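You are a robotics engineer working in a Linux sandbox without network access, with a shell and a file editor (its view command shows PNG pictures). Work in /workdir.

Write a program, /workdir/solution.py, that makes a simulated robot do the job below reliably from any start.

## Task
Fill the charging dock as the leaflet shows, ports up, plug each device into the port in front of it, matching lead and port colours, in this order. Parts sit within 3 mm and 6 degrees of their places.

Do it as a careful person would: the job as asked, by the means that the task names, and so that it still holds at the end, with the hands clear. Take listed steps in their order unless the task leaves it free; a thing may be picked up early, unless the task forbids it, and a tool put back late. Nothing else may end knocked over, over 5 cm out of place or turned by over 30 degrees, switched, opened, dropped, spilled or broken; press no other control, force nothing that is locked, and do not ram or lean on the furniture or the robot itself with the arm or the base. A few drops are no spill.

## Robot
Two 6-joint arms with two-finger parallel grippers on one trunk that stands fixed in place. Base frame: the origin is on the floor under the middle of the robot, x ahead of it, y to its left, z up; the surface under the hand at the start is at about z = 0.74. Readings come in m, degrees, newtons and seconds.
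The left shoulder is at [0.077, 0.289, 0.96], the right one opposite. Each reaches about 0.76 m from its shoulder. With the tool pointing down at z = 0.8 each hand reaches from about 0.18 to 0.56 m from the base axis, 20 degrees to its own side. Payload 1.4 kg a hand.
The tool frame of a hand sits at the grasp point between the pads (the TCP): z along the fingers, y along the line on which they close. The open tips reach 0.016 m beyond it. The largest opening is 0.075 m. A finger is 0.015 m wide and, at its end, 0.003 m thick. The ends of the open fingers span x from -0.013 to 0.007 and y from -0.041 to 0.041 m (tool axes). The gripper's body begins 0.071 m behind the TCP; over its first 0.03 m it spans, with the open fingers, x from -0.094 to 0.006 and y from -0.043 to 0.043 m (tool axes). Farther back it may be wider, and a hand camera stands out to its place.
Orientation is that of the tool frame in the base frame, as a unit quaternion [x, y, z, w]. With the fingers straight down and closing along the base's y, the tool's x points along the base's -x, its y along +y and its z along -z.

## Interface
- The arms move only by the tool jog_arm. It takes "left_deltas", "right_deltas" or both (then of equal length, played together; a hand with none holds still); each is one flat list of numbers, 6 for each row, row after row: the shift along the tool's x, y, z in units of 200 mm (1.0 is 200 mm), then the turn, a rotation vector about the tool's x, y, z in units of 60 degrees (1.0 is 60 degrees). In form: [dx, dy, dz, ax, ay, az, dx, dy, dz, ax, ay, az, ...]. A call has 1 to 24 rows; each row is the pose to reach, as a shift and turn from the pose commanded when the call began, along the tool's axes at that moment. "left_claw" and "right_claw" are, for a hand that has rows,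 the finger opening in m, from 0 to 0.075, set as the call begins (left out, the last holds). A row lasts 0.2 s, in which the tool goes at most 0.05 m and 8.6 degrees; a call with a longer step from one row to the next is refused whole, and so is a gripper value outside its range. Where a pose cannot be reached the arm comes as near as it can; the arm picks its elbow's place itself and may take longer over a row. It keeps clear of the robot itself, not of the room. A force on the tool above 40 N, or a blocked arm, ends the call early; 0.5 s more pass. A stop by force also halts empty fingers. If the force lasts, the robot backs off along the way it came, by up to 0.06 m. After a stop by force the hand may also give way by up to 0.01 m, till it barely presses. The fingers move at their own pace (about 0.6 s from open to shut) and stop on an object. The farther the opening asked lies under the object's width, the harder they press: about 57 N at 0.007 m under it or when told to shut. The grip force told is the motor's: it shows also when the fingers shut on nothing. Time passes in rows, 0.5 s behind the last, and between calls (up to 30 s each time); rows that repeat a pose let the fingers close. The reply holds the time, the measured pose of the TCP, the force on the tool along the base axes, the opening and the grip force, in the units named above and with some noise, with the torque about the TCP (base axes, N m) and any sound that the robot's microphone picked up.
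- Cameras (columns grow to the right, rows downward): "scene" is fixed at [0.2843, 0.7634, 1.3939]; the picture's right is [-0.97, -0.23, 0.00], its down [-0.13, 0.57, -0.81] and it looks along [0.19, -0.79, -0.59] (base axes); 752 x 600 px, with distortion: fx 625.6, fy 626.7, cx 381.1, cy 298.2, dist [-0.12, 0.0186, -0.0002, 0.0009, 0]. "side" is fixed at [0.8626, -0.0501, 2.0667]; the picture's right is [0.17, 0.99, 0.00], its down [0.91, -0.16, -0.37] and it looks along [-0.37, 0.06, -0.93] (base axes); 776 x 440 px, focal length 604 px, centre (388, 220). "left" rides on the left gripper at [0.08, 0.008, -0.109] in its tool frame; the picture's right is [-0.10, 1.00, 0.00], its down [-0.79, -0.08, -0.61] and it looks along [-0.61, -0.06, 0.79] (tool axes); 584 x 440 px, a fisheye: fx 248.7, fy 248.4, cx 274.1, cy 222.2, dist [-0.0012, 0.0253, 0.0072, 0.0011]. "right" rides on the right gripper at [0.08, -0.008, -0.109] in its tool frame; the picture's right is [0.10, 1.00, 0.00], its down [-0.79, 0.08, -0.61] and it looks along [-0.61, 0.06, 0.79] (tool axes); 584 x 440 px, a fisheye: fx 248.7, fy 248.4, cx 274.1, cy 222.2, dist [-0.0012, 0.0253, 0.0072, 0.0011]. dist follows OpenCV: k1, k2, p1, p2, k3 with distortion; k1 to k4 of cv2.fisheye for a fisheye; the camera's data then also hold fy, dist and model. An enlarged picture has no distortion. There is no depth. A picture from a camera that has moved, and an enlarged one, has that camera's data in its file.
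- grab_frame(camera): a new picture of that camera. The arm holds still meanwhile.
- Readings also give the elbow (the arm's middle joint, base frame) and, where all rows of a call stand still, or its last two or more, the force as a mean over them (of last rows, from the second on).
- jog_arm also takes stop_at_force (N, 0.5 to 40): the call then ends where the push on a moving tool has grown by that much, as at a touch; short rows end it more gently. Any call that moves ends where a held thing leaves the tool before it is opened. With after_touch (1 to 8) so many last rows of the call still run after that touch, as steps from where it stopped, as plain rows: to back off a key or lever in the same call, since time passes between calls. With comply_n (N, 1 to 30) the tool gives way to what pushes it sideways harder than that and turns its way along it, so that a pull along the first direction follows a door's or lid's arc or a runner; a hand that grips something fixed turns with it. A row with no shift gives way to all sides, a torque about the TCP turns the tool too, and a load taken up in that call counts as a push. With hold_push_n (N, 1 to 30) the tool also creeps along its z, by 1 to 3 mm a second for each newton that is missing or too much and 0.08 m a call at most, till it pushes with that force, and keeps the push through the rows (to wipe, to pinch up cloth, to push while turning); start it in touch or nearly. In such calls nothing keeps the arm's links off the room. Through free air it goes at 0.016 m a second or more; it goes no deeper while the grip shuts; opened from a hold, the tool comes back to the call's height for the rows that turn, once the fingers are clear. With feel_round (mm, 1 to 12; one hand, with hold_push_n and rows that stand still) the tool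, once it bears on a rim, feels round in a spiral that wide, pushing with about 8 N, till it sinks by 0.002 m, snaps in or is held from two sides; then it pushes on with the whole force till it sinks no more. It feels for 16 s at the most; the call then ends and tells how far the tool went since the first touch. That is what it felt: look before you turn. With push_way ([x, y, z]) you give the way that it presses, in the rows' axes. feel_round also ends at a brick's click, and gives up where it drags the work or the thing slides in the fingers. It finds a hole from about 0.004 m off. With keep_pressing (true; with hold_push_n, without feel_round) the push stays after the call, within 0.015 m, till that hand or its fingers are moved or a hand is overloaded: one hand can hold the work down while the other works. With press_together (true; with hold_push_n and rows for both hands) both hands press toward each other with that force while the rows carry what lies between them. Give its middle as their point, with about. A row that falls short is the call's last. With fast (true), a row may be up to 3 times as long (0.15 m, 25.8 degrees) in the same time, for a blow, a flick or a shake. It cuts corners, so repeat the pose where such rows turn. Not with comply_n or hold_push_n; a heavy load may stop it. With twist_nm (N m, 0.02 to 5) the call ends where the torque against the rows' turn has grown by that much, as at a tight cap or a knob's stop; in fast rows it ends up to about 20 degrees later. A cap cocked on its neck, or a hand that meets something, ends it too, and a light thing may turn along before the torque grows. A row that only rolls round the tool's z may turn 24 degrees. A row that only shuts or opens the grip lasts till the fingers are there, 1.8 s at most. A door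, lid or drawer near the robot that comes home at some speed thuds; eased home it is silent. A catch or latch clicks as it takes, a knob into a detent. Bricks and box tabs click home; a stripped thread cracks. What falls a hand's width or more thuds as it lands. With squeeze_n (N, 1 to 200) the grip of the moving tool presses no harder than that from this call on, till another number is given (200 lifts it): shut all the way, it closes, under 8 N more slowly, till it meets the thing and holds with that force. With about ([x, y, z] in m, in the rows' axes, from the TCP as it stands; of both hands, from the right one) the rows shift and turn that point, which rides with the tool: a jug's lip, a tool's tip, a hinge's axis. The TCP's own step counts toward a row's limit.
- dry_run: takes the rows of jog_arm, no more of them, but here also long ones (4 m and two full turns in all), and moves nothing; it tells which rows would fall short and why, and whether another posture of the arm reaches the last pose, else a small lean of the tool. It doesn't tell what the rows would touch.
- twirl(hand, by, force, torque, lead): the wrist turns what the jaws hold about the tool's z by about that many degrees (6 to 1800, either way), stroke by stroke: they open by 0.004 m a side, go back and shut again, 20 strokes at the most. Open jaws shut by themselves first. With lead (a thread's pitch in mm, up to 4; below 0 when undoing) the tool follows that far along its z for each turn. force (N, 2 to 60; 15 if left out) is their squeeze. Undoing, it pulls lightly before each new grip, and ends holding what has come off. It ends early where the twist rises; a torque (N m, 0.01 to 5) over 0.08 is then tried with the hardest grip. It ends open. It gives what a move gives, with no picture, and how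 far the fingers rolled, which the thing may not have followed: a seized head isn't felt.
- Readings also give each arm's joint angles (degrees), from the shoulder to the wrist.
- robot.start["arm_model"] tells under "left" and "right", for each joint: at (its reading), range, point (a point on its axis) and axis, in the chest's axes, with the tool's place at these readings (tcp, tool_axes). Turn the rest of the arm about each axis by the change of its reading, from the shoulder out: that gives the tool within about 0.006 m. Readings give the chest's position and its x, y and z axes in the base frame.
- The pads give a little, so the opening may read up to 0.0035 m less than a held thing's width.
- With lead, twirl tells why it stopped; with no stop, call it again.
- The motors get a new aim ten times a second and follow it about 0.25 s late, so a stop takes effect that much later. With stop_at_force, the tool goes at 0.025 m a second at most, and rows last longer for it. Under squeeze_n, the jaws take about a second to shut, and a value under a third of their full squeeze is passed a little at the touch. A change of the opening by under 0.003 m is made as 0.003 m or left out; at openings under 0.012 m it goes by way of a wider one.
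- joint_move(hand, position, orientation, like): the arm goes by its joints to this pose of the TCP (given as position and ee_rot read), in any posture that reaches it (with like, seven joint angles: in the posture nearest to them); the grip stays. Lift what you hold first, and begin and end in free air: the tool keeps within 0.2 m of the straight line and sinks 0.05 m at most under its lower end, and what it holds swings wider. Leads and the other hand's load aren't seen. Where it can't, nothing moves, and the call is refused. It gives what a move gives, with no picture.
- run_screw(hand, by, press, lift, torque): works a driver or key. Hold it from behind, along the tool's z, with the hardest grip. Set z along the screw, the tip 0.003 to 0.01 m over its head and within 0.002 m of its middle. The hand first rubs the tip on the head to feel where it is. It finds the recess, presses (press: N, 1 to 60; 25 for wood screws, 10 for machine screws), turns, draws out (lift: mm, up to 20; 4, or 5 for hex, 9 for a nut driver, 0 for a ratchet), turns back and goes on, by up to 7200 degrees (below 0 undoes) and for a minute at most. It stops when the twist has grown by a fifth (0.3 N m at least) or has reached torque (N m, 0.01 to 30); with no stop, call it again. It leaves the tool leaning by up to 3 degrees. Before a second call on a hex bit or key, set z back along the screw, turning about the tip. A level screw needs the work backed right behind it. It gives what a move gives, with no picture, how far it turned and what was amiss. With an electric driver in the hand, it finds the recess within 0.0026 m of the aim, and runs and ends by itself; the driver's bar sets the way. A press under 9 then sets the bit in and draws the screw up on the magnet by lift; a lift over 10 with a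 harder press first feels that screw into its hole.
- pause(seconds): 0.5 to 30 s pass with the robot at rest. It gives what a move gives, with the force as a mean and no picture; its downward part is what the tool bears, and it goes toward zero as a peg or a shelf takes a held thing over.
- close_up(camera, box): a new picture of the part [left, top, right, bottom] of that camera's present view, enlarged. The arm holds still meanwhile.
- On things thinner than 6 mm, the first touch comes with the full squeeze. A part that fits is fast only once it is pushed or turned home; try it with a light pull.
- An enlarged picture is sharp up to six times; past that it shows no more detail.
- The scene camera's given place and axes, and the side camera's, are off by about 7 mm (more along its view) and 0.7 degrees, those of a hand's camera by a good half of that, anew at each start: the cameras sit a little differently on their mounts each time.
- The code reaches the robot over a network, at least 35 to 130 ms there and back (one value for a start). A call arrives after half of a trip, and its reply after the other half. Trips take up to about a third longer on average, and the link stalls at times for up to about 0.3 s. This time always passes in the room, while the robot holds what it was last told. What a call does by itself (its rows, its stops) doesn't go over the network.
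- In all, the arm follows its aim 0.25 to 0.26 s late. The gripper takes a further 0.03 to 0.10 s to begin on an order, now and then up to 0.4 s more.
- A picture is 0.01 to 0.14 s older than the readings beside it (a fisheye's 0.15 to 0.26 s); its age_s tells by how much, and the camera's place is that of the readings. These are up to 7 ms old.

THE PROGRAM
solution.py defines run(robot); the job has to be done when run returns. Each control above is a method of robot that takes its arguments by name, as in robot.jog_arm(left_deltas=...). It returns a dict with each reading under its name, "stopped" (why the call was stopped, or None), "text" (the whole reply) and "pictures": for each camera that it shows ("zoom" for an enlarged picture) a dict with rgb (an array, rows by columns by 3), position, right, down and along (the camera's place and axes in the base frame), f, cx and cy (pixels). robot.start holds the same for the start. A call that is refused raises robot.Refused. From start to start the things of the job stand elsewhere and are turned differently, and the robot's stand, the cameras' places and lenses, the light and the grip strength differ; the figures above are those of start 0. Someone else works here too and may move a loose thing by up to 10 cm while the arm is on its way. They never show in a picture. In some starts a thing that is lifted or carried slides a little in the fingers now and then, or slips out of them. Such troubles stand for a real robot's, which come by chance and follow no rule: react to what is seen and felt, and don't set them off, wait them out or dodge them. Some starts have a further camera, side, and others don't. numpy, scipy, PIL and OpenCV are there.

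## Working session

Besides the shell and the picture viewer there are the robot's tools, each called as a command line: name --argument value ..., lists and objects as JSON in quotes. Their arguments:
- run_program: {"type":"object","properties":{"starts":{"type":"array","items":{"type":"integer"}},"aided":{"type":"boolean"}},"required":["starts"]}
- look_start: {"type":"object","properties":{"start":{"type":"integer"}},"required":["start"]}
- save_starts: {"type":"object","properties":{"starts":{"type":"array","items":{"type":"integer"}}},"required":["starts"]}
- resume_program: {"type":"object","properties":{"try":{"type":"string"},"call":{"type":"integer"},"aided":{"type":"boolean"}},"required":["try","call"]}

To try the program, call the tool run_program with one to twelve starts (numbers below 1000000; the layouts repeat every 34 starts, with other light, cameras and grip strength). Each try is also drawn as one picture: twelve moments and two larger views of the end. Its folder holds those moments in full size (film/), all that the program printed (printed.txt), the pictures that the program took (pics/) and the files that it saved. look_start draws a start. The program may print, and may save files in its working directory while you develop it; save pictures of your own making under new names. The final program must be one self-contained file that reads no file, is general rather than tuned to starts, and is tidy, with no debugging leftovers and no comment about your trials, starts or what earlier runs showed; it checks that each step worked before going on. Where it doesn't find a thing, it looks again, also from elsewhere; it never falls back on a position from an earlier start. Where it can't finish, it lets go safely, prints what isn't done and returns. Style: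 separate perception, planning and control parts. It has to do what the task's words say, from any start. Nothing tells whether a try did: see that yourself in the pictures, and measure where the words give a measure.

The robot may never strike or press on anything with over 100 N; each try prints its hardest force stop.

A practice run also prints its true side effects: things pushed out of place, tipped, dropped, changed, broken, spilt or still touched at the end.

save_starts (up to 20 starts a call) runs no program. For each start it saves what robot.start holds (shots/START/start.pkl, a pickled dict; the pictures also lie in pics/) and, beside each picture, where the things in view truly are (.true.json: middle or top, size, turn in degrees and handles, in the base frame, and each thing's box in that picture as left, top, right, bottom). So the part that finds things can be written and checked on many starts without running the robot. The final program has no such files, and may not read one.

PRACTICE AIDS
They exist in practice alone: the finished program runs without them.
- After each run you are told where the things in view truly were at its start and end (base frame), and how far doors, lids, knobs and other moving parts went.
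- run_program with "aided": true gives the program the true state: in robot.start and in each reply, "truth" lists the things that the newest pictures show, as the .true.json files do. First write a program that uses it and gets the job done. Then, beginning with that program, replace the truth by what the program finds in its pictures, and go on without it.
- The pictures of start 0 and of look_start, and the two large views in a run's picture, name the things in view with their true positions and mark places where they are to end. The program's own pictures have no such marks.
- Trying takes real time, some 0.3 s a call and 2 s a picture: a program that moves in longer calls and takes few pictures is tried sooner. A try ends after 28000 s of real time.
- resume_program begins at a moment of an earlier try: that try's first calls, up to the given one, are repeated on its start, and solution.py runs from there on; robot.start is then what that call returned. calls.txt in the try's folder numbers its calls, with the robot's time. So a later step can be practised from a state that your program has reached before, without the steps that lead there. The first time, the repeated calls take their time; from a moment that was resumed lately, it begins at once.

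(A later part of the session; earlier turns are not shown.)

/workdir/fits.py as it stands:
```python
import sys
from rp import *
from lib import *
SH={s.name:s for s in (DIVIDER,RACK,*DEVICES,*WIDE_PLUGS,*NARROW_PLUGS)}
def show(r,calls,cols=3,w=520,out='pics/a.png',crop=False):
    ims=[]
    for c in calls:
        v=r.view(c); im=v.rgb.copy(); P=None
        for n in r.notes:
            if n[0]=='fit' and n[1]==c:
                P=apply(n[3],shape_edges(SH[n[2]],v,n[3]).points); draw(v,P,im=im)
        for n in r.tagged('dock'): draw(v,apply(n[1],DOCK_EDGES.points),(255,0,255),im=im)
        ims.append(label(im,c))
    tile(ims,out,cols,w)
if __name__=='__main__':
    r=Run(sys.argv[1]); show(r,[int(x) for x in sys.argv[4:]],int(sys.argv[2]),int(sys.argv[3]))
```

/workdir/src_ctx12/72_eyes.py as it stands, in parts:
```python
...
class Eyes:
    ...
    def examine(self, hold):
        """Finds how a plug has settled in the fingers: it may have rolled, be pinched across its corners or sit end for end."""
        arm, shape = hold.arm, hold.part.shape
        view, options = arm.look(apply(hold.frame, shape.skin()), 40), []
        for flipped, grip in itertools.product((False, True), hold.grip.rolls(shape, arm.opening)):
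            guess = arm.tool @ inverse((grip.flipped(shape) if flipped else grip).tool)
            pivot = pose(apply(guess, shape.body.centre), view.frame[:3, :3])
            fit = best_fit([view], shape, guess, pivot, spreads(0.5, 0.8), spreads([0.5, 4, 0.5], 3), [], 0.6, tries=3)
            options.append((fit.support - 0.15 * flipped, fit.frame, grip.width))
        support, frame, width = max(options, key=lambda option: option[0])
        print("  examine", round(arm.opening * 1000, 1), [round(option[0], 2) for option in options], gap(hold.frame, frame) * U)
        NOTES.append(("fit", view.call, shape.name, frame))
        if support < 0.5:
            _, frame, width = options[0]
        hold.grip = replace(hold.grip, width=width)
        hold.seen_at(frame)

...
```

```bash
cd /workdir && sed -i 's/\[round(option\[0\], 2) for option in options\]/np.array([option[0] for option in options])/' src/72_eyes.py; cat sm.py; cat src/10_parts.py; python3 sm.py 029_start56 483 560 all | sed 's/np.float64//g' | cut -c1-150
```

```text
import sys,re
# compact story of a try: python3 sm.py RUN [from_call] [to_call] [extra words]
run=sys.argv[1]; a=int(sys.argv[2]) if len(sys.argv)>2 else 0; b=int(sys.argv[3]) if len(sys.argv)>3 else 99999; extra=sys.argv[4:]
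out=[]; taps=0
for ln in open(f'runs/{run}/out.txt'):
    m=re.match(r'\[(\d+)\]\s+(\S+)(.*)',ln)
    if not m:
        if 'Error' in ln or 'File' in ln: out.append('\n'+ln.rstrip())
        continue
    c,w,rest=int(m[1]),m[2],re.sub(r'\s+',' ',m[3])
    if not a<=c<=b: continue
    if w in extra or 'all' in extra: out.append(f'\n[{c}] {w}{rest[:130]}')
    elif w=='PICK': out.append(f'\n[{c}] PICK{re.sub(r"(\d)\.\d*(?=[ \]])",r"\1",rest)[:60]}')
    elif w=='PUT': out.append(' PUT'+(' goal' if 'True' in rest else ' relay'))
    elif w=='tap': out.append(' t')
    elif w=='align': out.append(' a')
    elif w=='down': out.append(' d'+rest.replace('[',' ').split()[2])
    elif w=='measure': x=re.search(r'([\d.]+) \d+ ([\d.]+) \[',rest); out.append(f' m{x[1]}/{x[2]}')
    elif w.isupper(): out.append(f'\n[{c}] {w}{rest[:130]}')
print(''.join(out))

# ======================================================================
# The parts, by their own measures
# ======================================================================
# Dock frame: origin in the middle of the top face, x from the ports to the pockets,
# y toward the red port, z up.

DOCK_SIZE = np.array([140, 260, 36]) * MM
DOCK_SOLIDS = [Solid.box(pose(-DOCK_SIZE[2] / 2 * Z), DOCK_SIZE), Solid.box(pose((0, 0, -0.032)), (0.026, 0.306, 0.008))]
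ROW_X = 27 * MM
PORT_X = -43 * MM
SLOT_Y = np.array([112, 56, 0, -56, -112]) * MM
BAY_Y = np.array([84, 28, -28, -84]) * MM
SLOT_SIZE = np.array([56.7, 5.7]) * MM
POCKET_SIZES = np.array([[60.2, 11.3], [59.2, 27.2], [47.2, 18.2], [41.2, 33.2]]) * MM
SLOT_DEPTH, POCKET_DEPTH = 16 * MM, 22 * MM
COLOURS = ("red", "white", "blue", "yellow")
RING_SIZE = np.array([30, 36, 1]) * MM
SOCKET_RIM, SOCKET_HOLE = np.array([(5.2, 11.0), (3.8, 9.7)]) * MM
CORD_RADIUS, LEAD_LENGTH, LEASH = 1.75 * MM, 0.38, 0.26


@dataclass
class Tint:
    """A colour as multiples of the table's red, green and blue, and how far its logarithms stray."""
    ratios: tuple
    hue_spread: float = 0.22
    shade_spread: float = 0.45


TINTS = {
    "table": Tint((1.0, 1.0, 1.0), 0.025), "dock": Tint((0.43, 0.47, 0.58)), "hole": Tint((0.15, 0.16, 0.2)),
    "red": Tint((1.0, 0.38, 0.35), 0.25), "white": Tint((0.98, 1.005, 1.07), 0.033, 0.4),
    "blue": Tint((0.3, 0.62, 1.25), 0.3), "yellow": Tint((1.15, 1.0, 0.38), 0.25),
    "teal": Tint((0.25, 0.5, 0.55), 0.2), "pink": Tint((0.86, 0.64, 0.72), 0.08),
    "grey": Tint((0.66, 0.675, 0.725), 0.04), "black": Tint((0.17, 0.17, 0.17), 0.3, 0.7),
    "wood": Tint((0.84, 0.71, 0.55), 0.06), "finger": Tint((0.3, 0.3, 0.33)),
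}


@dataclass
class Block:
    """A box with rounded edges."""
    centre: np.ndarray
    size: np.ndarray
    rounding: float
    tint: str

    @staticmethod
    def upright(x, y, low, high, rounding, tint):
        """A block on the z axis; measures in millimetres."""
        return Block(np.array([0, 0, low + high]) / 2 * MM, np.array([x, y, high - low]) * MM, rounding * MM, tint)

    def solid(self):
        return Solid.box(pose(self.centre), self.size)


@dataclass(eq=False)
class Shape:
    """A loose part. Its frame sits at the end that goes in first, with the dock's axes when it is in place.

    `cover` are solids that go with it and may hide it.
    """
    name: str
    blocks: list
    has_port: bool = False
    cover: tuple = ()

    @property
    def body(self):
        return self.blocks[0]

    @property
    def size(self):
        return np.r_[self.body.size[:2], self.body.centre[2] + self.body.size[2] / 2]

    @property
    def is_plug(self):
        return len(self.blocks) > 1

    @property
    def tip(self):
        """The length of a plug's metal end."""
        return self.blocks[1].size[2]

    @property
    def marks(self):
        """Points that tell a plug's ends apart, each with 1 where the lead's colour shows and 0 where not."""
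        if not self.is_plug:
            return np.zeros((0, 4))
        behind = [(0, 0, self.size[2] + z * MM, 1) for z in (2.5, 6, 9.5)]
        return np.array(behind + [(0, 0, z * MM, 0) for z in (-4, -2, 3)])

    def solid(self, frame):
        return Solid.box(frame @ pose(self.size[2] / 2 * Z), self.size)

    def skin(self):
        """Points all over the part's edges and faces."""
        points = lattice(*(np.linspace(-0.5, 0.5, int(extent / (9 * MM)) + 2) for extent in self.size))
        return (points[np.abs(points).max(1) == 0.5] + 0.5 * Z) * self.size


DIVIDER = Shape("divider", [Block.upright(55.5, 4.5, 0, 60, 1.3, "grey")])
RACK = Shape("rack", [Block.upright(80, 219, 0, 20.5, 0.3, "wood")])
RACK_SLOTS = pose(lattice([0], np.arange(-88, 93, 36), [5]) * MM)
DEVICES = (
    Shape("phone", [Block.upright(59, 10, 0, 124, 2, "black")], True),
    Shape("big battery pack", [Block.upright(58, 26, 0, 104, 2.5, "white")], True),
    Shape("slim battery pack", [Block.upright(46, 17, 0, 92, 2, "pink")], True),
    Shape("speaker", [Block.upright(40, 32, 0, 80, 2.5, "teal")], True),
)
WIDE_PLUGS = tuple(Shape(f"wide {colour} plug", [Block.upright(9, 16.8, 8.7, 34.4, 1.6, colour),
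                                                 Block.upright(4.5, 12, 0, 8.7, 0.4, "")]) for colour in COLOURS)
NARROW_PLUGS = tuple(Shape(f"narrow {colour} plug", [Block.upright(7.5, 12.9, 6.5, 32.2, 1.3, colour),
                                                     Block.upright(2.7, 8.4, 0, 6.5, 0.4, "")]) for colour in COLOURS)


# The gripper, in the tool frame: a finger's reach toward -x and its thickness at each z, in millimetres.
FINGER_Z, FINGER_BACK, FINGER_THICKNESS = (-71, -62, -12, 15.5), (-94, -85, -31, -5), (28, 28, 7.7, 3)
FINGER_FRONT = 6
WIDE_OPEN = 0.075
PALM = Solid.box(pose((-0.044, 0, -0.086)), (0.1, 0.1, 0.03))
WRIST_SOLIDS = [Solid.box(pose((-0.044, 0, -0.16)), (0.075, 0.075, 0.13)),
                Solid.box(pose((0.05, 0, -0.118)), (0.11, 0.04, 0.035))]
ROBOT_STAND = [Solid.box(pose((0.06, y, 0.9)), (0.15, 0.14, 0.32)) for y in (-0.295, 0.295)]
ROBOT_STAND.append(Solid.box(pose((-0.02, 0, 0.8)), (0.37, 0.9, 0.2)))


def finger_section(z, opening, across=2):
    """Points around both fingers at one depth."""
    xs = np.linspace(np.interp(z, FINGER_Z, FINGER_BACK), FINGER_FRONT, across)
    points = lattice(xs, (0, np.interp(z, FINGER_Z, FINGER_THICKNESS)), [z]) * MM + opening / 2 * Y
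    return points, points * (1, -1, 1)


def gripper_solids(opening):
    sections = [finger_section(z, opening) for z in FINGER_Z]
    return [PALM] + [Solid.hull(np.vstack([section[side] for section in chosen]))
                     for side in (0, 1) for chosen in (sections[:3], sections[2:])]

[483] plug narrow red plug 1.64 [321.3 -55.68 746.45] [0.7 0.72 0. ] -0.0
[483] PICK narrow red plug 17.3 right [ 45.69 -37. -0. ] 0.016
[486] measure narrow red plug 0.75 120 0.91 [ 0.16 0.5 -1.84 1.6 1.21 0.42]
[491] gripped 7.0 7.5 [-2.3 -1.5 3. ]
[493] examine 7.0 [(0.59), (0.68)] [ 0. 0.39 38.87 -179.83 0.03 0.01]
[493] PUT 1.2 True [508.02 0.66 871.5 ]
[495] WATCH 723 723 [-0.85 0.12 0.51] -0.38
[498] anchor 0.2 6 [-4.58 2.52 -3.65 0.05 -0.08 -0.01]
[498] gauge narrow red plug 1 0.65 15 0.24 [-0.01 -0.01 0.01 -0.03 0.01 -0.04]
[499] socket 0.83 4 [-5.3 3.05]
[499] side 0.43 59 [ 0.25 2. -9.08 -11.76 -0.13 -1.01]
[500] socket 0.69 4 [3.6 1.4]
[500] side 0.27 27 [ 0.01 0.2 -0.61 -1.21 0.01 -0.06]
[501] socket 0.79 3 [ 6.93 -1.75]
[501] side 0.46 31 [ 0.03 0.49 -1.79 0.23 0.01 0. ]
[501] align [-0.27 -0.05 10.99 -0.45 -0.37 0.09]
[503] gauge narrow red plug 1 0.83 19 0.24 [ 0. -0.17 0.02 -0.18 -0. 0.01]
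[504] socket 0.85 4 [-5.2 3.05]
[504] side 0.33 37 [-0.06 1.34 -3.16 -5.19 0.41 -0.51]
[505] socket 0.73 4 [3.47 1.47]
[505] side 0.14 15 [-0.2 1.04 -1.36 -3.21 -0. -0.14]
[506] socket 0.83 4 [ 6.94 -1.68]
[506] side 0.54 43 [ 0.07 0.33 0.26 -14.41 0.17 -0.75]
[506] align [ 0.13 -0.15 10.15 -15.12 0.08 -0.8 ]
[508] gauge narrow red plug 1 0.38 26 0.18 [ 1.28 -14.18 12.4 -24.53 -1.14 -1.49]
[508] SETBACK the narrow red plug is not in the hand as it should be
[510] examine 7.0 [(0.47), (-0.03)] [-0.26 4.07 1.93 3.23 -5.03 3.23]
[510] PUT 13.8 False [320. 0.03 930. ]
[510] PASS right [ 0.59 -0.75 -0.3 ] [-13.44 0. -0.31] [0.8 0. 0.6]
[517] offered 0.12 19 [ 2.04 1.15 -0.05 -1.91 -1.52 1.35]
[517] SETBACK the narrow red plug is not in the hand as it should be
[519] examine 7.0 [(0.71), (0.44)] [ 0.21 -3.36 -4.76 9.93 -0.92 -1.66]
[519] PUT 5.3 True [508.02 0.66 871.5 ]
[522] WATCH 730 730 [-0.82 -0.24 0.52] -0.37
[526] anchor 0.4 17 [ 0.25 -0.77 0.6 -0. 0. 0.01]
[526] gauge narrow red plug 1 0.78 21 0.17 [ 1.45 -0.98 4.5 1.57 -0.96 -1.03]
[527] socket 0.9 4 [-4.7 -1.35]
[527] side 0.25 24 [ 0. 0.38 -0.01 1.44 -0.04 -0.07]
[528] socket 0.52 4 [3.95 1.7 ]
[528] anchor 0.23 10 [-1.42 0.73 -0.43 0. 0. -0.01]
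[528] align [ 1.42 -2.13 15.13 1.18 -1.05 -1.01]
[530] anchor 0.49 21 [-0.22 2.32 1.27 -0.01 0.01 -0.03]
[530] gauge narrow red plug 1 0.83 15 0.47 [-0.35 -7.83 -3.53 2.36 0.4 0.19]
[531] socket 0.9 4 [-4.6 -1.3]
[531] side 0.38 40 [-0.53 1.92 -6.09 -1.89 -0.09 0.11]
[532] socket 0.54 4 [4.1 1.8]
[532] anchor 0.26 12 [-0.08 -0.03 -0.23 0. 0.02 -0.01]
[532] align [-0.47 -7.86 8.34 2.29 0.37 0.33]
[534] anchor 0.31 8 [-0.03 3.77 2.82 -0. -0.01 0.02]
[534] gauge narrow red plug 1 0.91 20 0.56 [ 1.32 1.82 3.98 5.48 -0.92 -1.5 ]
[535] socket 0.9 4 [-4.76 -1.36]
[535] side 0.26 23 [ 0.05 -1.6 -0.02 -0.5 0. 0.03]
[536] socket 0.54 4 [4.05 1.7 ]
[536] anchor 0.53 23 [ 3.06 -2.68 -1.99 0.01 -0.01 0.01]
[536] side 0.46 37 [ 0.3 -0.45 3.61 17.71 -0.57 -0.82]
[536] align [ 1.68 1.83 14.74 5.25 -0.82 -1.4 ]
[538] anchor 0.65 20 [-1.04 1.85 20.26 -0.01 0.03 -0.02]
[538] gauge narrow red plug 1 0.95 19 0.3 [ 0.45 -8.81 4.91 -16.24 0.17 1.76]
[539] socket 0.9 4 [-4.75 -1.37]
[539] side 0.38 30 [-0.04 -1.7 3.25 13.67 -0.75 -1. ]
[540] socket 0.56 4 [3.95 1.8 ]
[540] anchor 0.58 26 [ 3.1 -2.75 -2.07 0.01 -0.04 0.03]
[540] side 0.39 36 [ 0.04 -0.08 2.47 -9.07 0.04 0.23]
[540] align [ 1.76 -10.55 -4.62 -16.15 0.18 1.65]
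[542] gauge narrow red plug 1 0.83 15 0.3 [-0.97 4.71 -5.67 12.19 0.48 -0.9 ]
[543] socket 0.93 4 [-4.67 -1.33]
[543] side 0.25 25 [ -0.07 0.21 -1.22 -11.4 0.77 0.01]
[544] socket 0.54 4 [4.15 1.8 ]
[544] anchor 0.49 18 [ 0.75 -1.5 -2.85 -0. -0.02 0. ]
[544] align [-0.2 4.44 4.43 11.72 0.33 -0.83]
[546] socket 0.92 2 [-5.74 -1.34]
[546] gauge narrow red plug 1 1.0 12 0.0 [ -1.45 -11.3 0.77 -13.99 1.09 -1.05]
[547] socket 0.35 4 [-4.6 -1.22]
[547] anchor 0.25 10 [-0.11 -0.83 -1.17 0.01 0.04 0.01]
[548] socket 0.58 4 [4.1 1.8]
[548] anchor 0.1 6 [-1.34 0.92 0.22 0. -0.01 -0.01]
[548] align [ 3.61 -11.77 11.06 -13.95 1.17 -1.34]
[550] home [-0.25 -0.12 6.33 -0.27 0.11 -0.05] [ 2.8 -0.3 -0.4]
[551] home [-0.03 -0.27 5.97 -0.3 -0.07 -0.07] [ 1.3 -0.5 0.3]
[552] home [ 0.33 -0.34 5.18 -0.19 -0.09 -0.19] [ 0.1 -0.8 1.8]
[553] gauge narrow red plug 1 0.9 9 0.15 [ 0.34 -4.47 2.6 -6.8 -0.19 0.56]
[554] socket 0.92 4 [-4.64 -1.34]
[554] side 0.28 24 [ 0.08 -0.95 2.09 0.73 0. -0.02]
[555] socket 0.53 4 [4.15 1.8 ]
[555] anchor 0.53 19 [ 3.08 -2.76 -2.19 0. -0.02 0.01]
[555] side 0.3 30 [ 0.29 1.47 -4.85 -13.95 -0.31 0.04]
[556] SETBACK the right arm was stopped: out of reach
[558] examine 7.0 [(0.62), (0.28)] [ 0. 0. 0. -0. -0. 1.54]
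[558] ASIDE narrow red plug inf [ 262.65 -100. 743.75]
  File "solution.py", line 1993, in travel
  File "solution.py", line 1969, in play
  File "solution.py", line 3127, in call
```

```bash
cd /workdir && cat src/56_grip.py src/58_places.py
```

```text
# ======================================================================
# Planning: grips and the way of a part to its goal
# ======================================================================

PAD = np.array([0, 0, 8 * MM])
FINGERTIP = np.array([(-5, 0, 15.5), (6, 0, 15.5)]) * MM
HALF_TURNS = pose(rotation=turn(Z, np.array([0.0, 180.0])))
STAND_OFF = 35 * MM
GRIP_PLAYS, TAKING_PLAY, RELEASE_PLAY = (16 * MM, 7 * MM), 12 * MM, 7 * MM
PINCH_OPENING, PINCH_WIDTH = 13 * MM, 1.2 * MM


@dataclass
class Grip:
    """The tool's pose in a part's frame, and the part's width between the pads."""
    tool: np.ndarray
    width: float
    fee: float = 0.0

    def opening(self, play):
        return min(self.width + play, WIDE_OPEN)

    def rolls(self, shape, opening):
        """The grips that this one may have become on a plug, going by the opening: on its edges, its faces or two corners."""
        grips = []
        for across in (0, 90, 61, 119):
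            tool = pose(rotation=turn(Z, wrap(across - heading(self.tool[:3, 1]), 180))) @ self.tool
            grips.append(Grip(tool, np.abs(turn(Z, across) @ X) @ shape.size))
        misfits = [abs(grip.width - 0.8 * MM - opening) for grip in grips]
        return [grip for grip, misfit in zip(grips, misfits) if misfit < min(misfits) + 0.1 * MM]

    def flipped(self, shape):
        """The same grip on a plug that is the other way round."""
        half_turn = pose(shape.body.centre, spin(np.pi * self.tool[:3, 1])) @ pose(-shape.body.centre)
        return Grip(half_turn @ self.tool, self.width)

    def closed_at(self, tool):
        """The grip that results when the fingers close at another pose, and square the part up between them."""
        closing = self.tool[:3, 1]
        pad = apply(tool, PAD)
        rotation = spin(np.cross(tool[:3, 1], closing)) @ tool[:3, :3]
        return replace(self, tool=pose(pad - closing * (pad @ closing) - rotation @ PAD, rotation))


def grip_heights(shape, tilt):
    """Where along a part the pads may sit. On a plug, they can leave one end free for the other hand."""
    if not shape.is_plug:
        return [shape.size[2] - 14 * MM if abs(tilt) < 60 else shape.body.centre[2]]
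    if abs(tilt) < 60:
        return shape.size[2] - np.array([11.5, 6, 3]) * MM
    if abs(tilt) > 140:
        return [shape.tip]
    return np.array([shape.tip, shape.size[2] - 2 * MM]) - 2 * MM * np.sign(tilt)


def grips_of(shape, standing):
    """Grips on a part's upper end and, if it doesn't stand, steep ones across it."""
    tilts = (10, 25, 40, 53) if shape.is_plug else (-45, -25, -12, 0, 10, 20, 30, 40, 53)
    tilts += () if standing else (-135, -112, -90, -68, 70, 90, 110, 127) + (-155, 155) * shape.is_plug
    grips = []
    for yaw, tilt in itertools.product((0, 90, 180, 270), tilts):
        rotation, forward, edgewise = hand_rotation(yaw, tilt), turn(Z, yaw) @ X * np.sign(tilt), yaw % 180 == 90
        for rank, height in enumerate(grip_heights(shape, tilt)):
            point = height * Z - rotation @ PAD
            if 42 < abs(tilt) < 140:
                beyond = np.max((point + FINGERTIP @ rotation.T) @ forward) - np.abs(forward) @ shape.size / 2 + 1.2 * MM
                point = point - max(beyond, 0) * forward
            fee = 1.5 * edgewise + 0.5 * (tilt < 0) + (abs(tilt - 15) / 50 + rank ** 2 / 2 if abs(tilt) < 60 else abs(abs(tilt) - 90) / 80)
            grips.append(Grip(pose(point, rotation), shape.size[1 - edgewise], fee))
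    return grips


def way_out(frames, tools):
    """The direction in which open fingers leave a part: backward if it stands, upward if it lies."""
    closing = tools[..., :3, 1]
    return np.where(np.abs(frames[..., 2, 2:3]) > 0.8, -tools[..., :3, 2], unit(Z - closing * closing[..., 2:]))


class Itinerary:
    """The cheapest chain of grips, and of up to `relays` stopovers, by which the arms bring a part to a goal."""

    MOVE_FEE = 4.0

    def __init__(self, part, goals, stopovers, relays, planners, obstacles):
        self.part, self.planners, self.obstacles = part, planners, obstacles
        self.places = goals + stopovers
        self.ways = list(itertools.product(range(len(planners)), grips_of(part.shape, part.standing)))
        self.fees = np.array([place.fee for place in self.places])
        self.to_go = np.where(np.arange(len(self.places)) < len(goals), self.fees, np.inf)
        self.known_efforts = np.full((len(self.ways), len(self.places)), np.nan)
        for _ in range(relays):
            for way, onward in enumerate([self.onward(way) for way in range(len(self.ways))]):
                better = self.fees + onward < self.to_go
                self.to_go[better] = np.minimum(self.to_go[better], self.fees[better] + self.efforts(way, better) + onward)

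    def efforts(self, way, chosen):
        """The efforts of one hand and grip at some of the places."""
        missing = np.flatnonzero(chosen & np.isnan(self.known_efforts[way]))
        if len(missing):
            self.known_efforts[way, missing] = self.efforts_at([self.places[k] for k in missing], *self.ways[way], RELEASE_PLAY).min(1)
        return self.known_efforts[way, chosen]

    def onward(self, way):
        """What is left to pay once the part is held by one hand and grip."""
        useful = np.isfinite(self.to_go)
        return self.MOVE_FEE + np.min(self.efforts(way, useful) + self.to_go[useful], initial=np.inf)

    def efforts_at(self, places, hand, grip, play):
        """How awkward a grip is at each place, either way round; infinite where it can't be done."""
        planner = self.planners[hand]
        frames = np.array([place.frame for place in places])[:, None] @ HALF_TURNS
        rises = np.array([place.depth + 25 * MM for place in places])[:, None, None] * Z
        tools = frames @ grip.tool
        poses = np.array([tools, shifted(tools, rises), shifted(tools, STAND_OFF * way_out(frames, tools))])
        tilts = np.degrees(np.arccos(np.clip(-tools[..., 2, 2], -1, 1)))
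        slack, hopeful = np.zeros(tilts.shape), (tilts < [[place.most_tilt] for place in places]) & (planner.chain.slack(tools) > -15)
        if hopeful.any():
            slack[hopeful] = planner.slack(poses[:, hopeful]).min(0)
        efforts, reached = np.full(slack.shape, np.inf), slack > 3
        if reached.any():
            room = planner.clearance(poses[:, reached].reshape(-1, 4, 4), self.obstacles, (grip.width, grip.opening(play)))
            room = np.maximum(room.reshape(3, -1).min(0), 0) / MM
            eyes = (tools[reached] @ planner.calibration.mount)[:, :3, 3]
            hidden = ~in_sight(eyes, (frames[..., :3, 3] + rises - 22 * MM * Z)[reached], self.obstacles, 0.0)
            fees = grip.fee + hidden + np.maximum(tilts[reached] - 55, 0) / 9 + planner.reluctance(tools[reached])
            efforts[reached] = np.where(room > 0.3, fees + 8 / slack[reached] + 2 / (1 + room), np.inf)
        return efforts

    def best_grip(self):
        """The cost of the whole way from where the part is, and the hand, grip and play to begin it with."""
        here, best = [Place(self.part.grip_frame, self.part.depth)], (np.inf, None, None, None)
        for (way, (hand, grip)), play in itertools.product(enumerate(self.ways), GRIP_PLAYS):
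            costs = self.efforts_at(here, hand, grip, play)[0] + 12 * MM / play
            if costs.min() + self.MOVE_FEE < best[0] and costs.min() + self.onward(way) < best[0]:
                best = costs.min() + self.onward(way), hand, Grip(HALF_TURNS[costs.argmin()] @ grip.tool, grip.width), play
        return best

    def best_place(self, hand, grip):
        """The cost of the rest of the way with the part held in some grip, the next place, and its pose there."""
        touching = [place if place.depth else Place(shifted(place.frame, 4 * MM * Z)) for place in self.places]
        costs = self.efforts_at(touching, hand, grip, RELEASE_PLAY) + np.minimum(self.to_go, 100 + self.fees)[:, None]
        index, half_turn = np.unravel_index(costs.argmin(), costs.shape)
        return costs.min(), self.places[index], self.places[index].frame @ HALF_TURNS[half_turn]


DIRECTIONS = turn(Z, 137.5 * np.arange(800)) @ turn(X, np.degrees(np.arccos(np.linspace(-1, 1, 800)))) @ Z


def extents(grip, play):
    """Where, along each direction, the pieces of a gripping hand begin and where they end."""
    sections = [np.vstack(finger_section(z, grip.opening(play))) for z in FINGER_Z]
    bulky = [np.vstack(sections[:3]), PALM.corners] + [solid.corners for solid in WRIST_SOLIDS]
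    pieces = [np.vstack(sections[2:])] + [1.15 * corners - 0.15 * corners.mean(0) for corners in bulky]
    heights = [apply(grip.tool, corners) @ DIRECTIONS.T for corners in pieces]
    return np.array([(piece.min(0), piece.max(0)) for piece in heights], np.float32).swapaxes(0, 1)


def room_between(beginnings, giving):
    """How far a taking hand, given by where its pieces begin, stays from the hand that lets go."""
    return np.min([(beginnings - end).max(-1).min(-1) for end in extents(giving, RELEASE_PLAY)[1]], 0)


class Passing(Itinerary):
    """The cheapest chain of grips by which a plug goes from hand to hand, up to `relays` times, and on to a goal."""

    def __init__(self, part, goals, meetings, relays, planners, obstacles):
        super().__init__(part, goals, [], 0, planners, obstacles)
        self.meetings, self.tolls = np.array([place.frame for place in meetings]), np.array([place.fee for place in meetings])
        self.hands = np.array([hand for hand, _ in self.ways])
        self.beginnings = np.array([extents(grip, TAKING_PLAY)[0] for _, grip in self.ways])
        self.strains, self.flanks = np.swapaxes([self.at_meetings(*way) for way in self.ways], 0, 1)
        self.rests = self.directs = np.array([Itinerary.onward(self, way) for way in range(len(self.ways))])
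        passes = (self.passes(*way, *meeting) for way, *meeting in zip(self.ways, self.strains, self.flanks))
        fewest = np.array([np.sort(np.partition(costs, 2)[:, :3]) for costs in passes])
        for _ in range(relays):
            self.rests = np.minimum(self.rests, np.min(np.minimum(fewest[..., 2], fewest[..., 0] + 5) + self.rests, 1))

    def onward(self, way):
        return self.rests[way]

    def at_meetings(self, hand, grip, least_slack=8):
        """How awkward a hand and grip are at each meeting, and how far the wrist keeps to its own side there."""
        planner, tools = self.planners[hand], self.meetings @ grip.tool
        flanks = planner.chain.side * ((tools @ planner.chain.crossing)[:, 1] - tools[:, 1, 3])
        strains = np.full(len(tools), np.inf)
        hopeful = (flanks > 0) & (tools[:, 2, 2] < 0.3) & (planner.chain.slack(tools) > 0)
        if hopeful.any():
            tools = tools[hopeful]
            slack = np.minimum(planner.slack(tools), planner.slack(tools @ pose(-STAND_OFF * Z)) + 2)
            usable = (slack > least_slack) & (planner.clearance(tools, self.obstacles, grip.width) > Planner.MARGIN)
            strains[hopeful] = np.where(usable, 15 / slack + 4 * np.maximum(tools[:, 2, 2], 0) + planner.reluctance(tools) / 3, np.inf)
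        return strains, flanks

    def passes(self, hand, grip, strains, flanks, least_room=2):
        """The cost of passing the plug from a hand and grip to each way, at each meeting."""
        others, fees = self.hands != hand, np.full(len(self.ways), np.inf)
        room = room_between(self.beginnings[others], grip) / MM
        fees[others] = np.where(room > least_room, self.MOVE_FEE + 8 / np.maximum(room, 1), np.inf)
        return fees[:, None] + strains + self.tolls + np.where(flanks + self.flanks > 0.17, self.strains, np.inf)

    def deepened(self, way, giving):
        """A way's grip, farther onto the plug as long as there is room and no other hand has to take over from it."""
        grip = self.ways[way][1]
        for deeper in (replace(grip, tool=grip.tool @ pose(advance * MM * Z)) for advance in (3, 2, 1)):
            if self.rests[way] == self.directs[way] and room_between(extents(deeper, TAKING_PLAY)[0], giving) > 3 * MM:
                return deeper
        return grip

    def best_place(self, hand, grip):
        """As a grip never turns out quite as planned, this puts up with less room than the plan did."""
        costs = self.passes(hand, grip, *self.at_meetings(hand, grip, 4), -0.5) + self.rests[:, None] - self.MOVE_FEE
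        direct = super().best_place(hand, grip)
        for way, meeting in zip(*np.unravel_index(np.argsort(costs, None)[:min(np.sum(costs < direct[0]), 200)], costs.shape)):
            frame, taking = self.meetings[meeting], self.ways[way][1]
            arms = (self.planners[hand], frame @ grip.tool), (self.planners[1 - hand], frame @ taking.tool)
            if all(planner.clearance(tool[None], other.solids(other_tool, 0.0)[:5], 0.0)[0] > Planner.MARGIN
                   for (planner, tool), (other, other_tool) in (arms, arms[::-1])):
                return costs[way, meeting], Place(frame, taking=self.deepened(way, grip)), frame
        return direct


def table_places(part, stances, spots, yaws):
    """Places where a part rests on the table."""
    return [Place(frame, fee=1.0) for stance in stances for spot in spots for frame in resting(part.shape, stance, spot, yaws)]


def spots_near(scene, part, point, count):
    """The free spots, handy for the arms, that are nearest to a point and have room for a part."""
    spots = scene.free_spots(part, part.shape.size[0 if part.standing else 2] / 2 + 14 * MM)
    spots = spots[(spots[:, 0] > 0.24) & (spots[:, 0] < 0.56) & (np.abs(spots[:, 1]) < 0.46)]
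    return spots[np.argsort(np.linalg.norm(spots[:, :2] - point, axis=1))[:2 * count:2]]


def meetings(lead, count):
    """Places in the air, near a lead's port, at which a plug can change hands: best with its tail toward the rest of the lead."""
    port = lead.port.frame[:3, 3]
    spot = port + 0.15 * unit(((0.3, 0, 0) - port) * (1, 1, 0))
    spot = np.array([max(spot[0], 0.32), spot[1], 0.93])
    homeward = unit((lead.waiting_spot if len(lead.loose_plugs) > 1 else port) - spot)
    rotations = Rotation.random(count, random_state=0).as_matrix()
    return [Place(frame, fee=1.5 * max(-frame[:3, 2] @ homeward, 0) ** 2) for frame in pose(spot, rotations[rotations[:, 2, 2] > -0.3])]


def stopovers(scene, part, goals):
    """Places where a part can wait for another grip."""
    shape, places = part.shape, []
    if shape is DIVIDER:
        places = scene.empty(scene.slots + scene.rack_slots[1:])
    elif shape is DEVICES[0]:
        places = scene.empty(scene.rack_slots[:1])
    elif shape.has_port:
        places = table_places(part, STANDING, spots_near(scene, part, (0.34, 0), 45), np.arange(0, 180, 45.0))
    if not part.standing:
        places += table_places(part, LYING, spots_near(scene, part, (0.34, 0), 40)[::4], np.arange(0, 360, 30.0))
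    return [place for place in places if place not in goals]


def itinerary(scene, part, goals, relays, planners, obstacles):
    """A part's way to some goals, with up to `relays` changes of grip: a plug changes hands, anything else is set down."""
    if relays and part.shape.is_plug:
        return Passing(part, goals, meetings(scene.lead_of(part), 1500 if relays < 3 else 6000), relays, planners, obstacles)
    return Itinerary(part, goals, stopovers(scene, part, goals) if relays else [], relays, planners, obstacles)


def aside_places(scene, part, points):
    """Places on the table where a device stands well away from some points."""
    spots = spots_near(scene, part, (0.34, 0.3), 200)
    away = np.linalg.norm(spots[:, None, :2] - np.array(points)[:, :2], axis=-1).min(1)
    return table_places(part, STANDING, spots[away > min(0.24, away.max() - 0.04)][:30], np.arange(0, 180, 45.0))


def ways_to_lay(scene, lead, planner, load, tilt, splay):
    """Free ways to lay a hanging lead down toward its port, so that its plugs trail out to the waiting spot.

    The hand keeps its `tilt` if it can, and the angle `splay` that it had to the plugs when the lead still lay.
    """
    paid_out, solids = np.arange(-0.035, load.hanging + 0.02, 8 * MM)[:, None], scene.solids(*lead.loose_plugs)
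    options = np.array(list(itertools.product((0, 0.03, 0.06, 0.09), range(-75, 76, 25), (0, -20, 20, -40), (0, 1), (0.02, 0.05))))
    for inset, skew, lean, mirrored, low in options[np.argsort(np.abs(options) @ (60, 0.04, 0.05, 0.3, 20))]:
        rotation = hand_rotation(heading(lead.outward) + (splay if mirrored else -splay) + skew, tilt + lean)
        course = np.maximum(load.hanging - paid_out, low) * Z + (0.03 - inset - np.maximum(paid_out, 0)) * lead.outward
        tools = pose(lead.waiting_spot + course - rotation @ FINGERTIP.mean(0), rotation)
        if (planner.slack(tools[::-3]).min() > 3 and planner.slack(tools[0]) > 3
                and planner.clearance(tools[:1], solids, PINCH_OPENING, load)[0] > 5 * MM
                and planner.clearance(tools[::-3], solids, PINCH_OPENING).min() > 8 * MM):
            yield tools


def touching(spots, rotations):
    """Tool poses in which the lowest corner of the shut fingertips touches the table at some spots."""
    corners = np.vstack([FINGERTIP + 3 * MM * Y, FINGERTIP - 3 * MM * Y]) @ rotations.swapaxes(1, 2)
    weights = corners[..., 2:] < corners[..., 2:].min(1, keepdims=True) + 0.1 * MM
    return pose(spots * (1, 1, 0) + TABLE_Z * Z - np.sum(weights * corners, 1) / weights.sum(1), rotations)


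def tugs(scene, lead, planner, points, yaws):
    """Ways to take a lead by its cord and lay it down anew, the best first: pinch, lift, load and laying."""
    nearest, tether = lead.distance_to_tips(points), lead.tether()
    index, half_turn, tilt = lattice(range(len(points)), (0, 180), (-15, 0, 15, 30, 40, 45, 49)).astype(int).T
    tools = touching(points[index], hand_rotation(yaws[index] + half_turn, tilt))
    hanging = LEAD_LENGTH - nearest[index] - 0.015 if tether is None else nearest[index] + 0.01
    outward = (points[index] - planner.chain.root) * (1, 1, 0)
    handy = unit(outward) * np.clip(np.linalg.norm(outward, axis=1, keepdims=True), 0.24, 0.57)
    lifted = shifted(tools, handy - outward + (hanging[:, None] + 0.035) * Z)
    slack = np.minimum(planner.slack(tools), planner.slack(lifted))
    room = planner.clearance(shifted(tools, 6 * MM * Z), scene.solids(), PINCH_OPENING)
    splays = heading(lead.tips.mean(0) - points[index]) - yaws[index] - half_turn
    costs = (hanging + 0.02 * np.abs(np.cos(np.radians(splays))) if tether is None else np.abs(hanging - 0.08)) / 0.02
    costs = np.where((slack > 3) & (room > 4 * MM), costs + np.abs(tilt) / 40 + 8 / np.maximum(slack, 1), np.inf)
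    for k in np.argsort(costs)[:min(np.isfinite(costs).sum(), 12)]:
        load = replace(NO_LOAD, hanging=hanging[k], tether=tether, leash=LEAD_LENGTH - 0.05 - hanging[k])
        yield from ((tools[k], lifted[k], load, laying) for laying in ways_to_lay(scene, lead, planner, load, tilt[k], splays[k]))


def rakes(scene, lead, planner, points, yaws):
    """Strokes of the shut fingers that draw a far cord closer, the best first."""
    index, roll, tilt = lattice(range(len(points)), (0, -45, 45, -80, 80), (30, 40, 48, 55, 60)).astype(int).T
    outward = unit((points[index] - planner.chain.root) * (1, 1, 0))
    bearings = heading(outward)
    tools = touching(points[index] + 0.013 * outward, hand_rotation(bearings, tilt) @ turn(Z, roll))
    usable = (np.abs(wrap(yaws[index] - bearings, 180)) > 45) & (planner.slack(tools) > 3) & (points[index, 0] > 0.55)
    for k in np.argsort(tilt / 20 + np.abs(roll) / 90 - lead.distance_to_tips(points)[index] / 0.025):
        stroke = shifted(tools[k], -np.arange(0, 0.085, 0.005)[:, None] * outward[k])
        if usable[k] and planner.clearance(shifted(stroke, 6 * MM * Z), scene.solids(*scene.plugs), 0.0).min() > 4 * MM:
            yield stroke
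```

```bash
cd /workdir && cat mf.py; grep -h "examine" runs/029*/out.txt | wc -l; for s in 55 56 57 59 60 63 64 65 66 67 68 69; do grep "examine" runs/029_start$s/out.txt | sed 's/np.float64//g;s/[()]//g' | awk -v s=$s '{print s":"$0}' | tr -s ' ' | grep -E "17[0-9]\." ; done | cut -c1-120
```

```text
"""mf.py BATCH cols width start:call ...: fits of several tries in one picture"""
import sys
from fits import *
R={}; ims=[]
for a in sys.argv[4:]:
    s,c=a.split(':'); c=int(c)
    if s not in R: R[s]=Run(sys.argv[1]+'_start'+s)
    r=R[s]; v=r.view(c); im=v.rgb.copy()
    for n in r.notes:
        if n[0]=='fit' and n[1]==c: draw(v,apply(n[3],shape_edges(SH[n[2]],v,n[3]).points),im=im)
    k=max(im.shape[:2]); im=np.pad(im,((0,k-im.shape[0]),(0,k-im.shape[1]),(0,0))); im=cv2.resize(im,(400,400),interpolation=cv2.INTER_AREA)
    ims.append(label(im,a))
tile(ims,'pics/a.png',int(sys.argv[2]),int(sys.argv[3]))
248
55:[915] examine 12.0 [0.28, 0.36] [ -1.51 -1.46 35.33 4.19 177.3 3.82]
56:[493] examine 7.0 [0.59, 0.68] [ 0. 0.39 38.87 -179.83 0.03 0.01]
57:[555] examine 11.8 [0.74, 0.76] [ 0.27 0.03 38.36 0.35 178.96 -0.13]
57:[565] examine 11.8 [0.27, 0.43] [ 0.58 -0.35 38.61 0.05 179.77 0.2 ]
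57:[577] examine 12.5 [0.58, 0.68] [ 0.4 -0.17 39.23 0.13 -179.98 -1.35]
57:[774] examine 7.1 [0.5, 0.65] [ -0.01 8.68 42.52 176.16 -2.36 0.48]
57:[780] examine 7.0 [0.42, 0.47] [ 2.19 0.68 41.08 -175. -19.12 12.59]
59:[595] examine 11.7 [0.68, 0.75] [ 1.72 -0. 38.56 -0.23 -177.57 0.03]
59:[605] examine 12.1 [0.49, 0.65] [ 0.4 0.8 38.96 0.77 -176.54 1.6 ]
59:[757] examine 7.0 [0.44, 0.48] [ 0. -0.53 38.53 -179.94 0.04 0.01]
60:[821] examine 11.8 [0.38, 0.5] [ 0.34 -1.42 31.46 -1.32 -179.04 -3.53]
60:[968] examine 7.0 [0.6, 0.85] [ 0.08 -1.14 38.79 -179.32 -0.03 0.02]
60:[1104] examine 6.7 [0.27, 0.5] [ -1.16 -0.42 33.77 -178.13 0.3 -3.66]
60:[1135] examine 6.7 [0.29, 0.46] [ 0.97 0.51 36.31 179.58 0.34 -3.03]
64:[1044] examine 7.8 [0.54, 0.54] [ -0.62 -1.49 38.69 -177.56 1.14 -2.39]
64:[1048] examine 7.0 [0.51, 0.56] [ -0.7 -0.11 38.77 179.72 -2.1 7.83]
64:[1138] examine 16.1 [0.21, 0.32] [ -0.37 -2.02 37.34 -0.31 178.5 5.31]
64:[1151] examine 16.0 [0.28, 0.39] [ -1.21 -1.13 35.64 1. 178.59 -1.41]
66:[587] examine 7.0 [0.64, 0.64] [ 0.01 -1.06 38.48 -179.53 0.14 0.04]
66:[1149] examine 12.1 [0.21, 0.23] [ -0.09 -1.25 38.57 0.05 179.9 0.74]
66:[1187] examine 12.0 [0.16, 0.22] [ -0.05 -0.78 38.68 0.03 179.94 1.35]
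67:[807] examine 12.0 [0.39, 0.39] [ -1.29 0.46 39.16 2.32 177.83 0.9 ]
67:[819] examine 11.5 [0.69, 0.71] [ 0.63 0.01 38.7 0.11 -179.06 0.03]
67:[831] examine 11.8 [0.28, 0.64] [ -0.05 0.53 38.87 -0.05 178.98 -0.26]
67:[1124] examine 6.7 [0.22, 0.57] [ 7.01 0.32 37.41 176.41 9.73 -31.34]
68:[882] examine 7.0 [0.53, 0.73] [ 0. -0.9 38.5 -179.66 0.1 0.03]
69:[982] examine 11.8 [0.69, 0.82] [ -0.1 0.01 38.57 0.06 179.31 -0.03]
69:[993] examine 11.8 [0.42, 0.5] [ -0.48 -0.27 38.73 -0.2 179.52 0.15]
69:[1000] examine 11.8 [0.55, 0.55] [ -2.18 -1.05 39.51 -11.06 177.69 -0.96]
69:[1019] examine 11.5 [0.47, 0.72] [ -0.14 0.02 38.58 0.28 179.28 -0.09]
69:[1086] examine 11.5 [0.76, 0.79] [ -0.08 0.03 38.72 0.42 179.98 -0.14]
69:[1099] examine 7.1 [0.38, 0.47] [ 1.13 -1. 37.55 175.12 -0.53 -4.35]
69:[1112] examine 12.4 [0.35, 0.48] [ -0.03 -0.1 38.85 0.02 -178.99 0.24]
69:[1150] examine 7.3 [0.72, 0.85] [ 0. 0.29 38.67 179.58 -0.04 -0.01]
```

```bash
cd /workdir && python3 mf.py 029 5 330 56:493 57:555 57:577 57:774 59:595 59:605 60:968 64:1044 66:587 67:819 67:831 68:882 69:982 69:1019 69:1150
```

```text
(no output)
```

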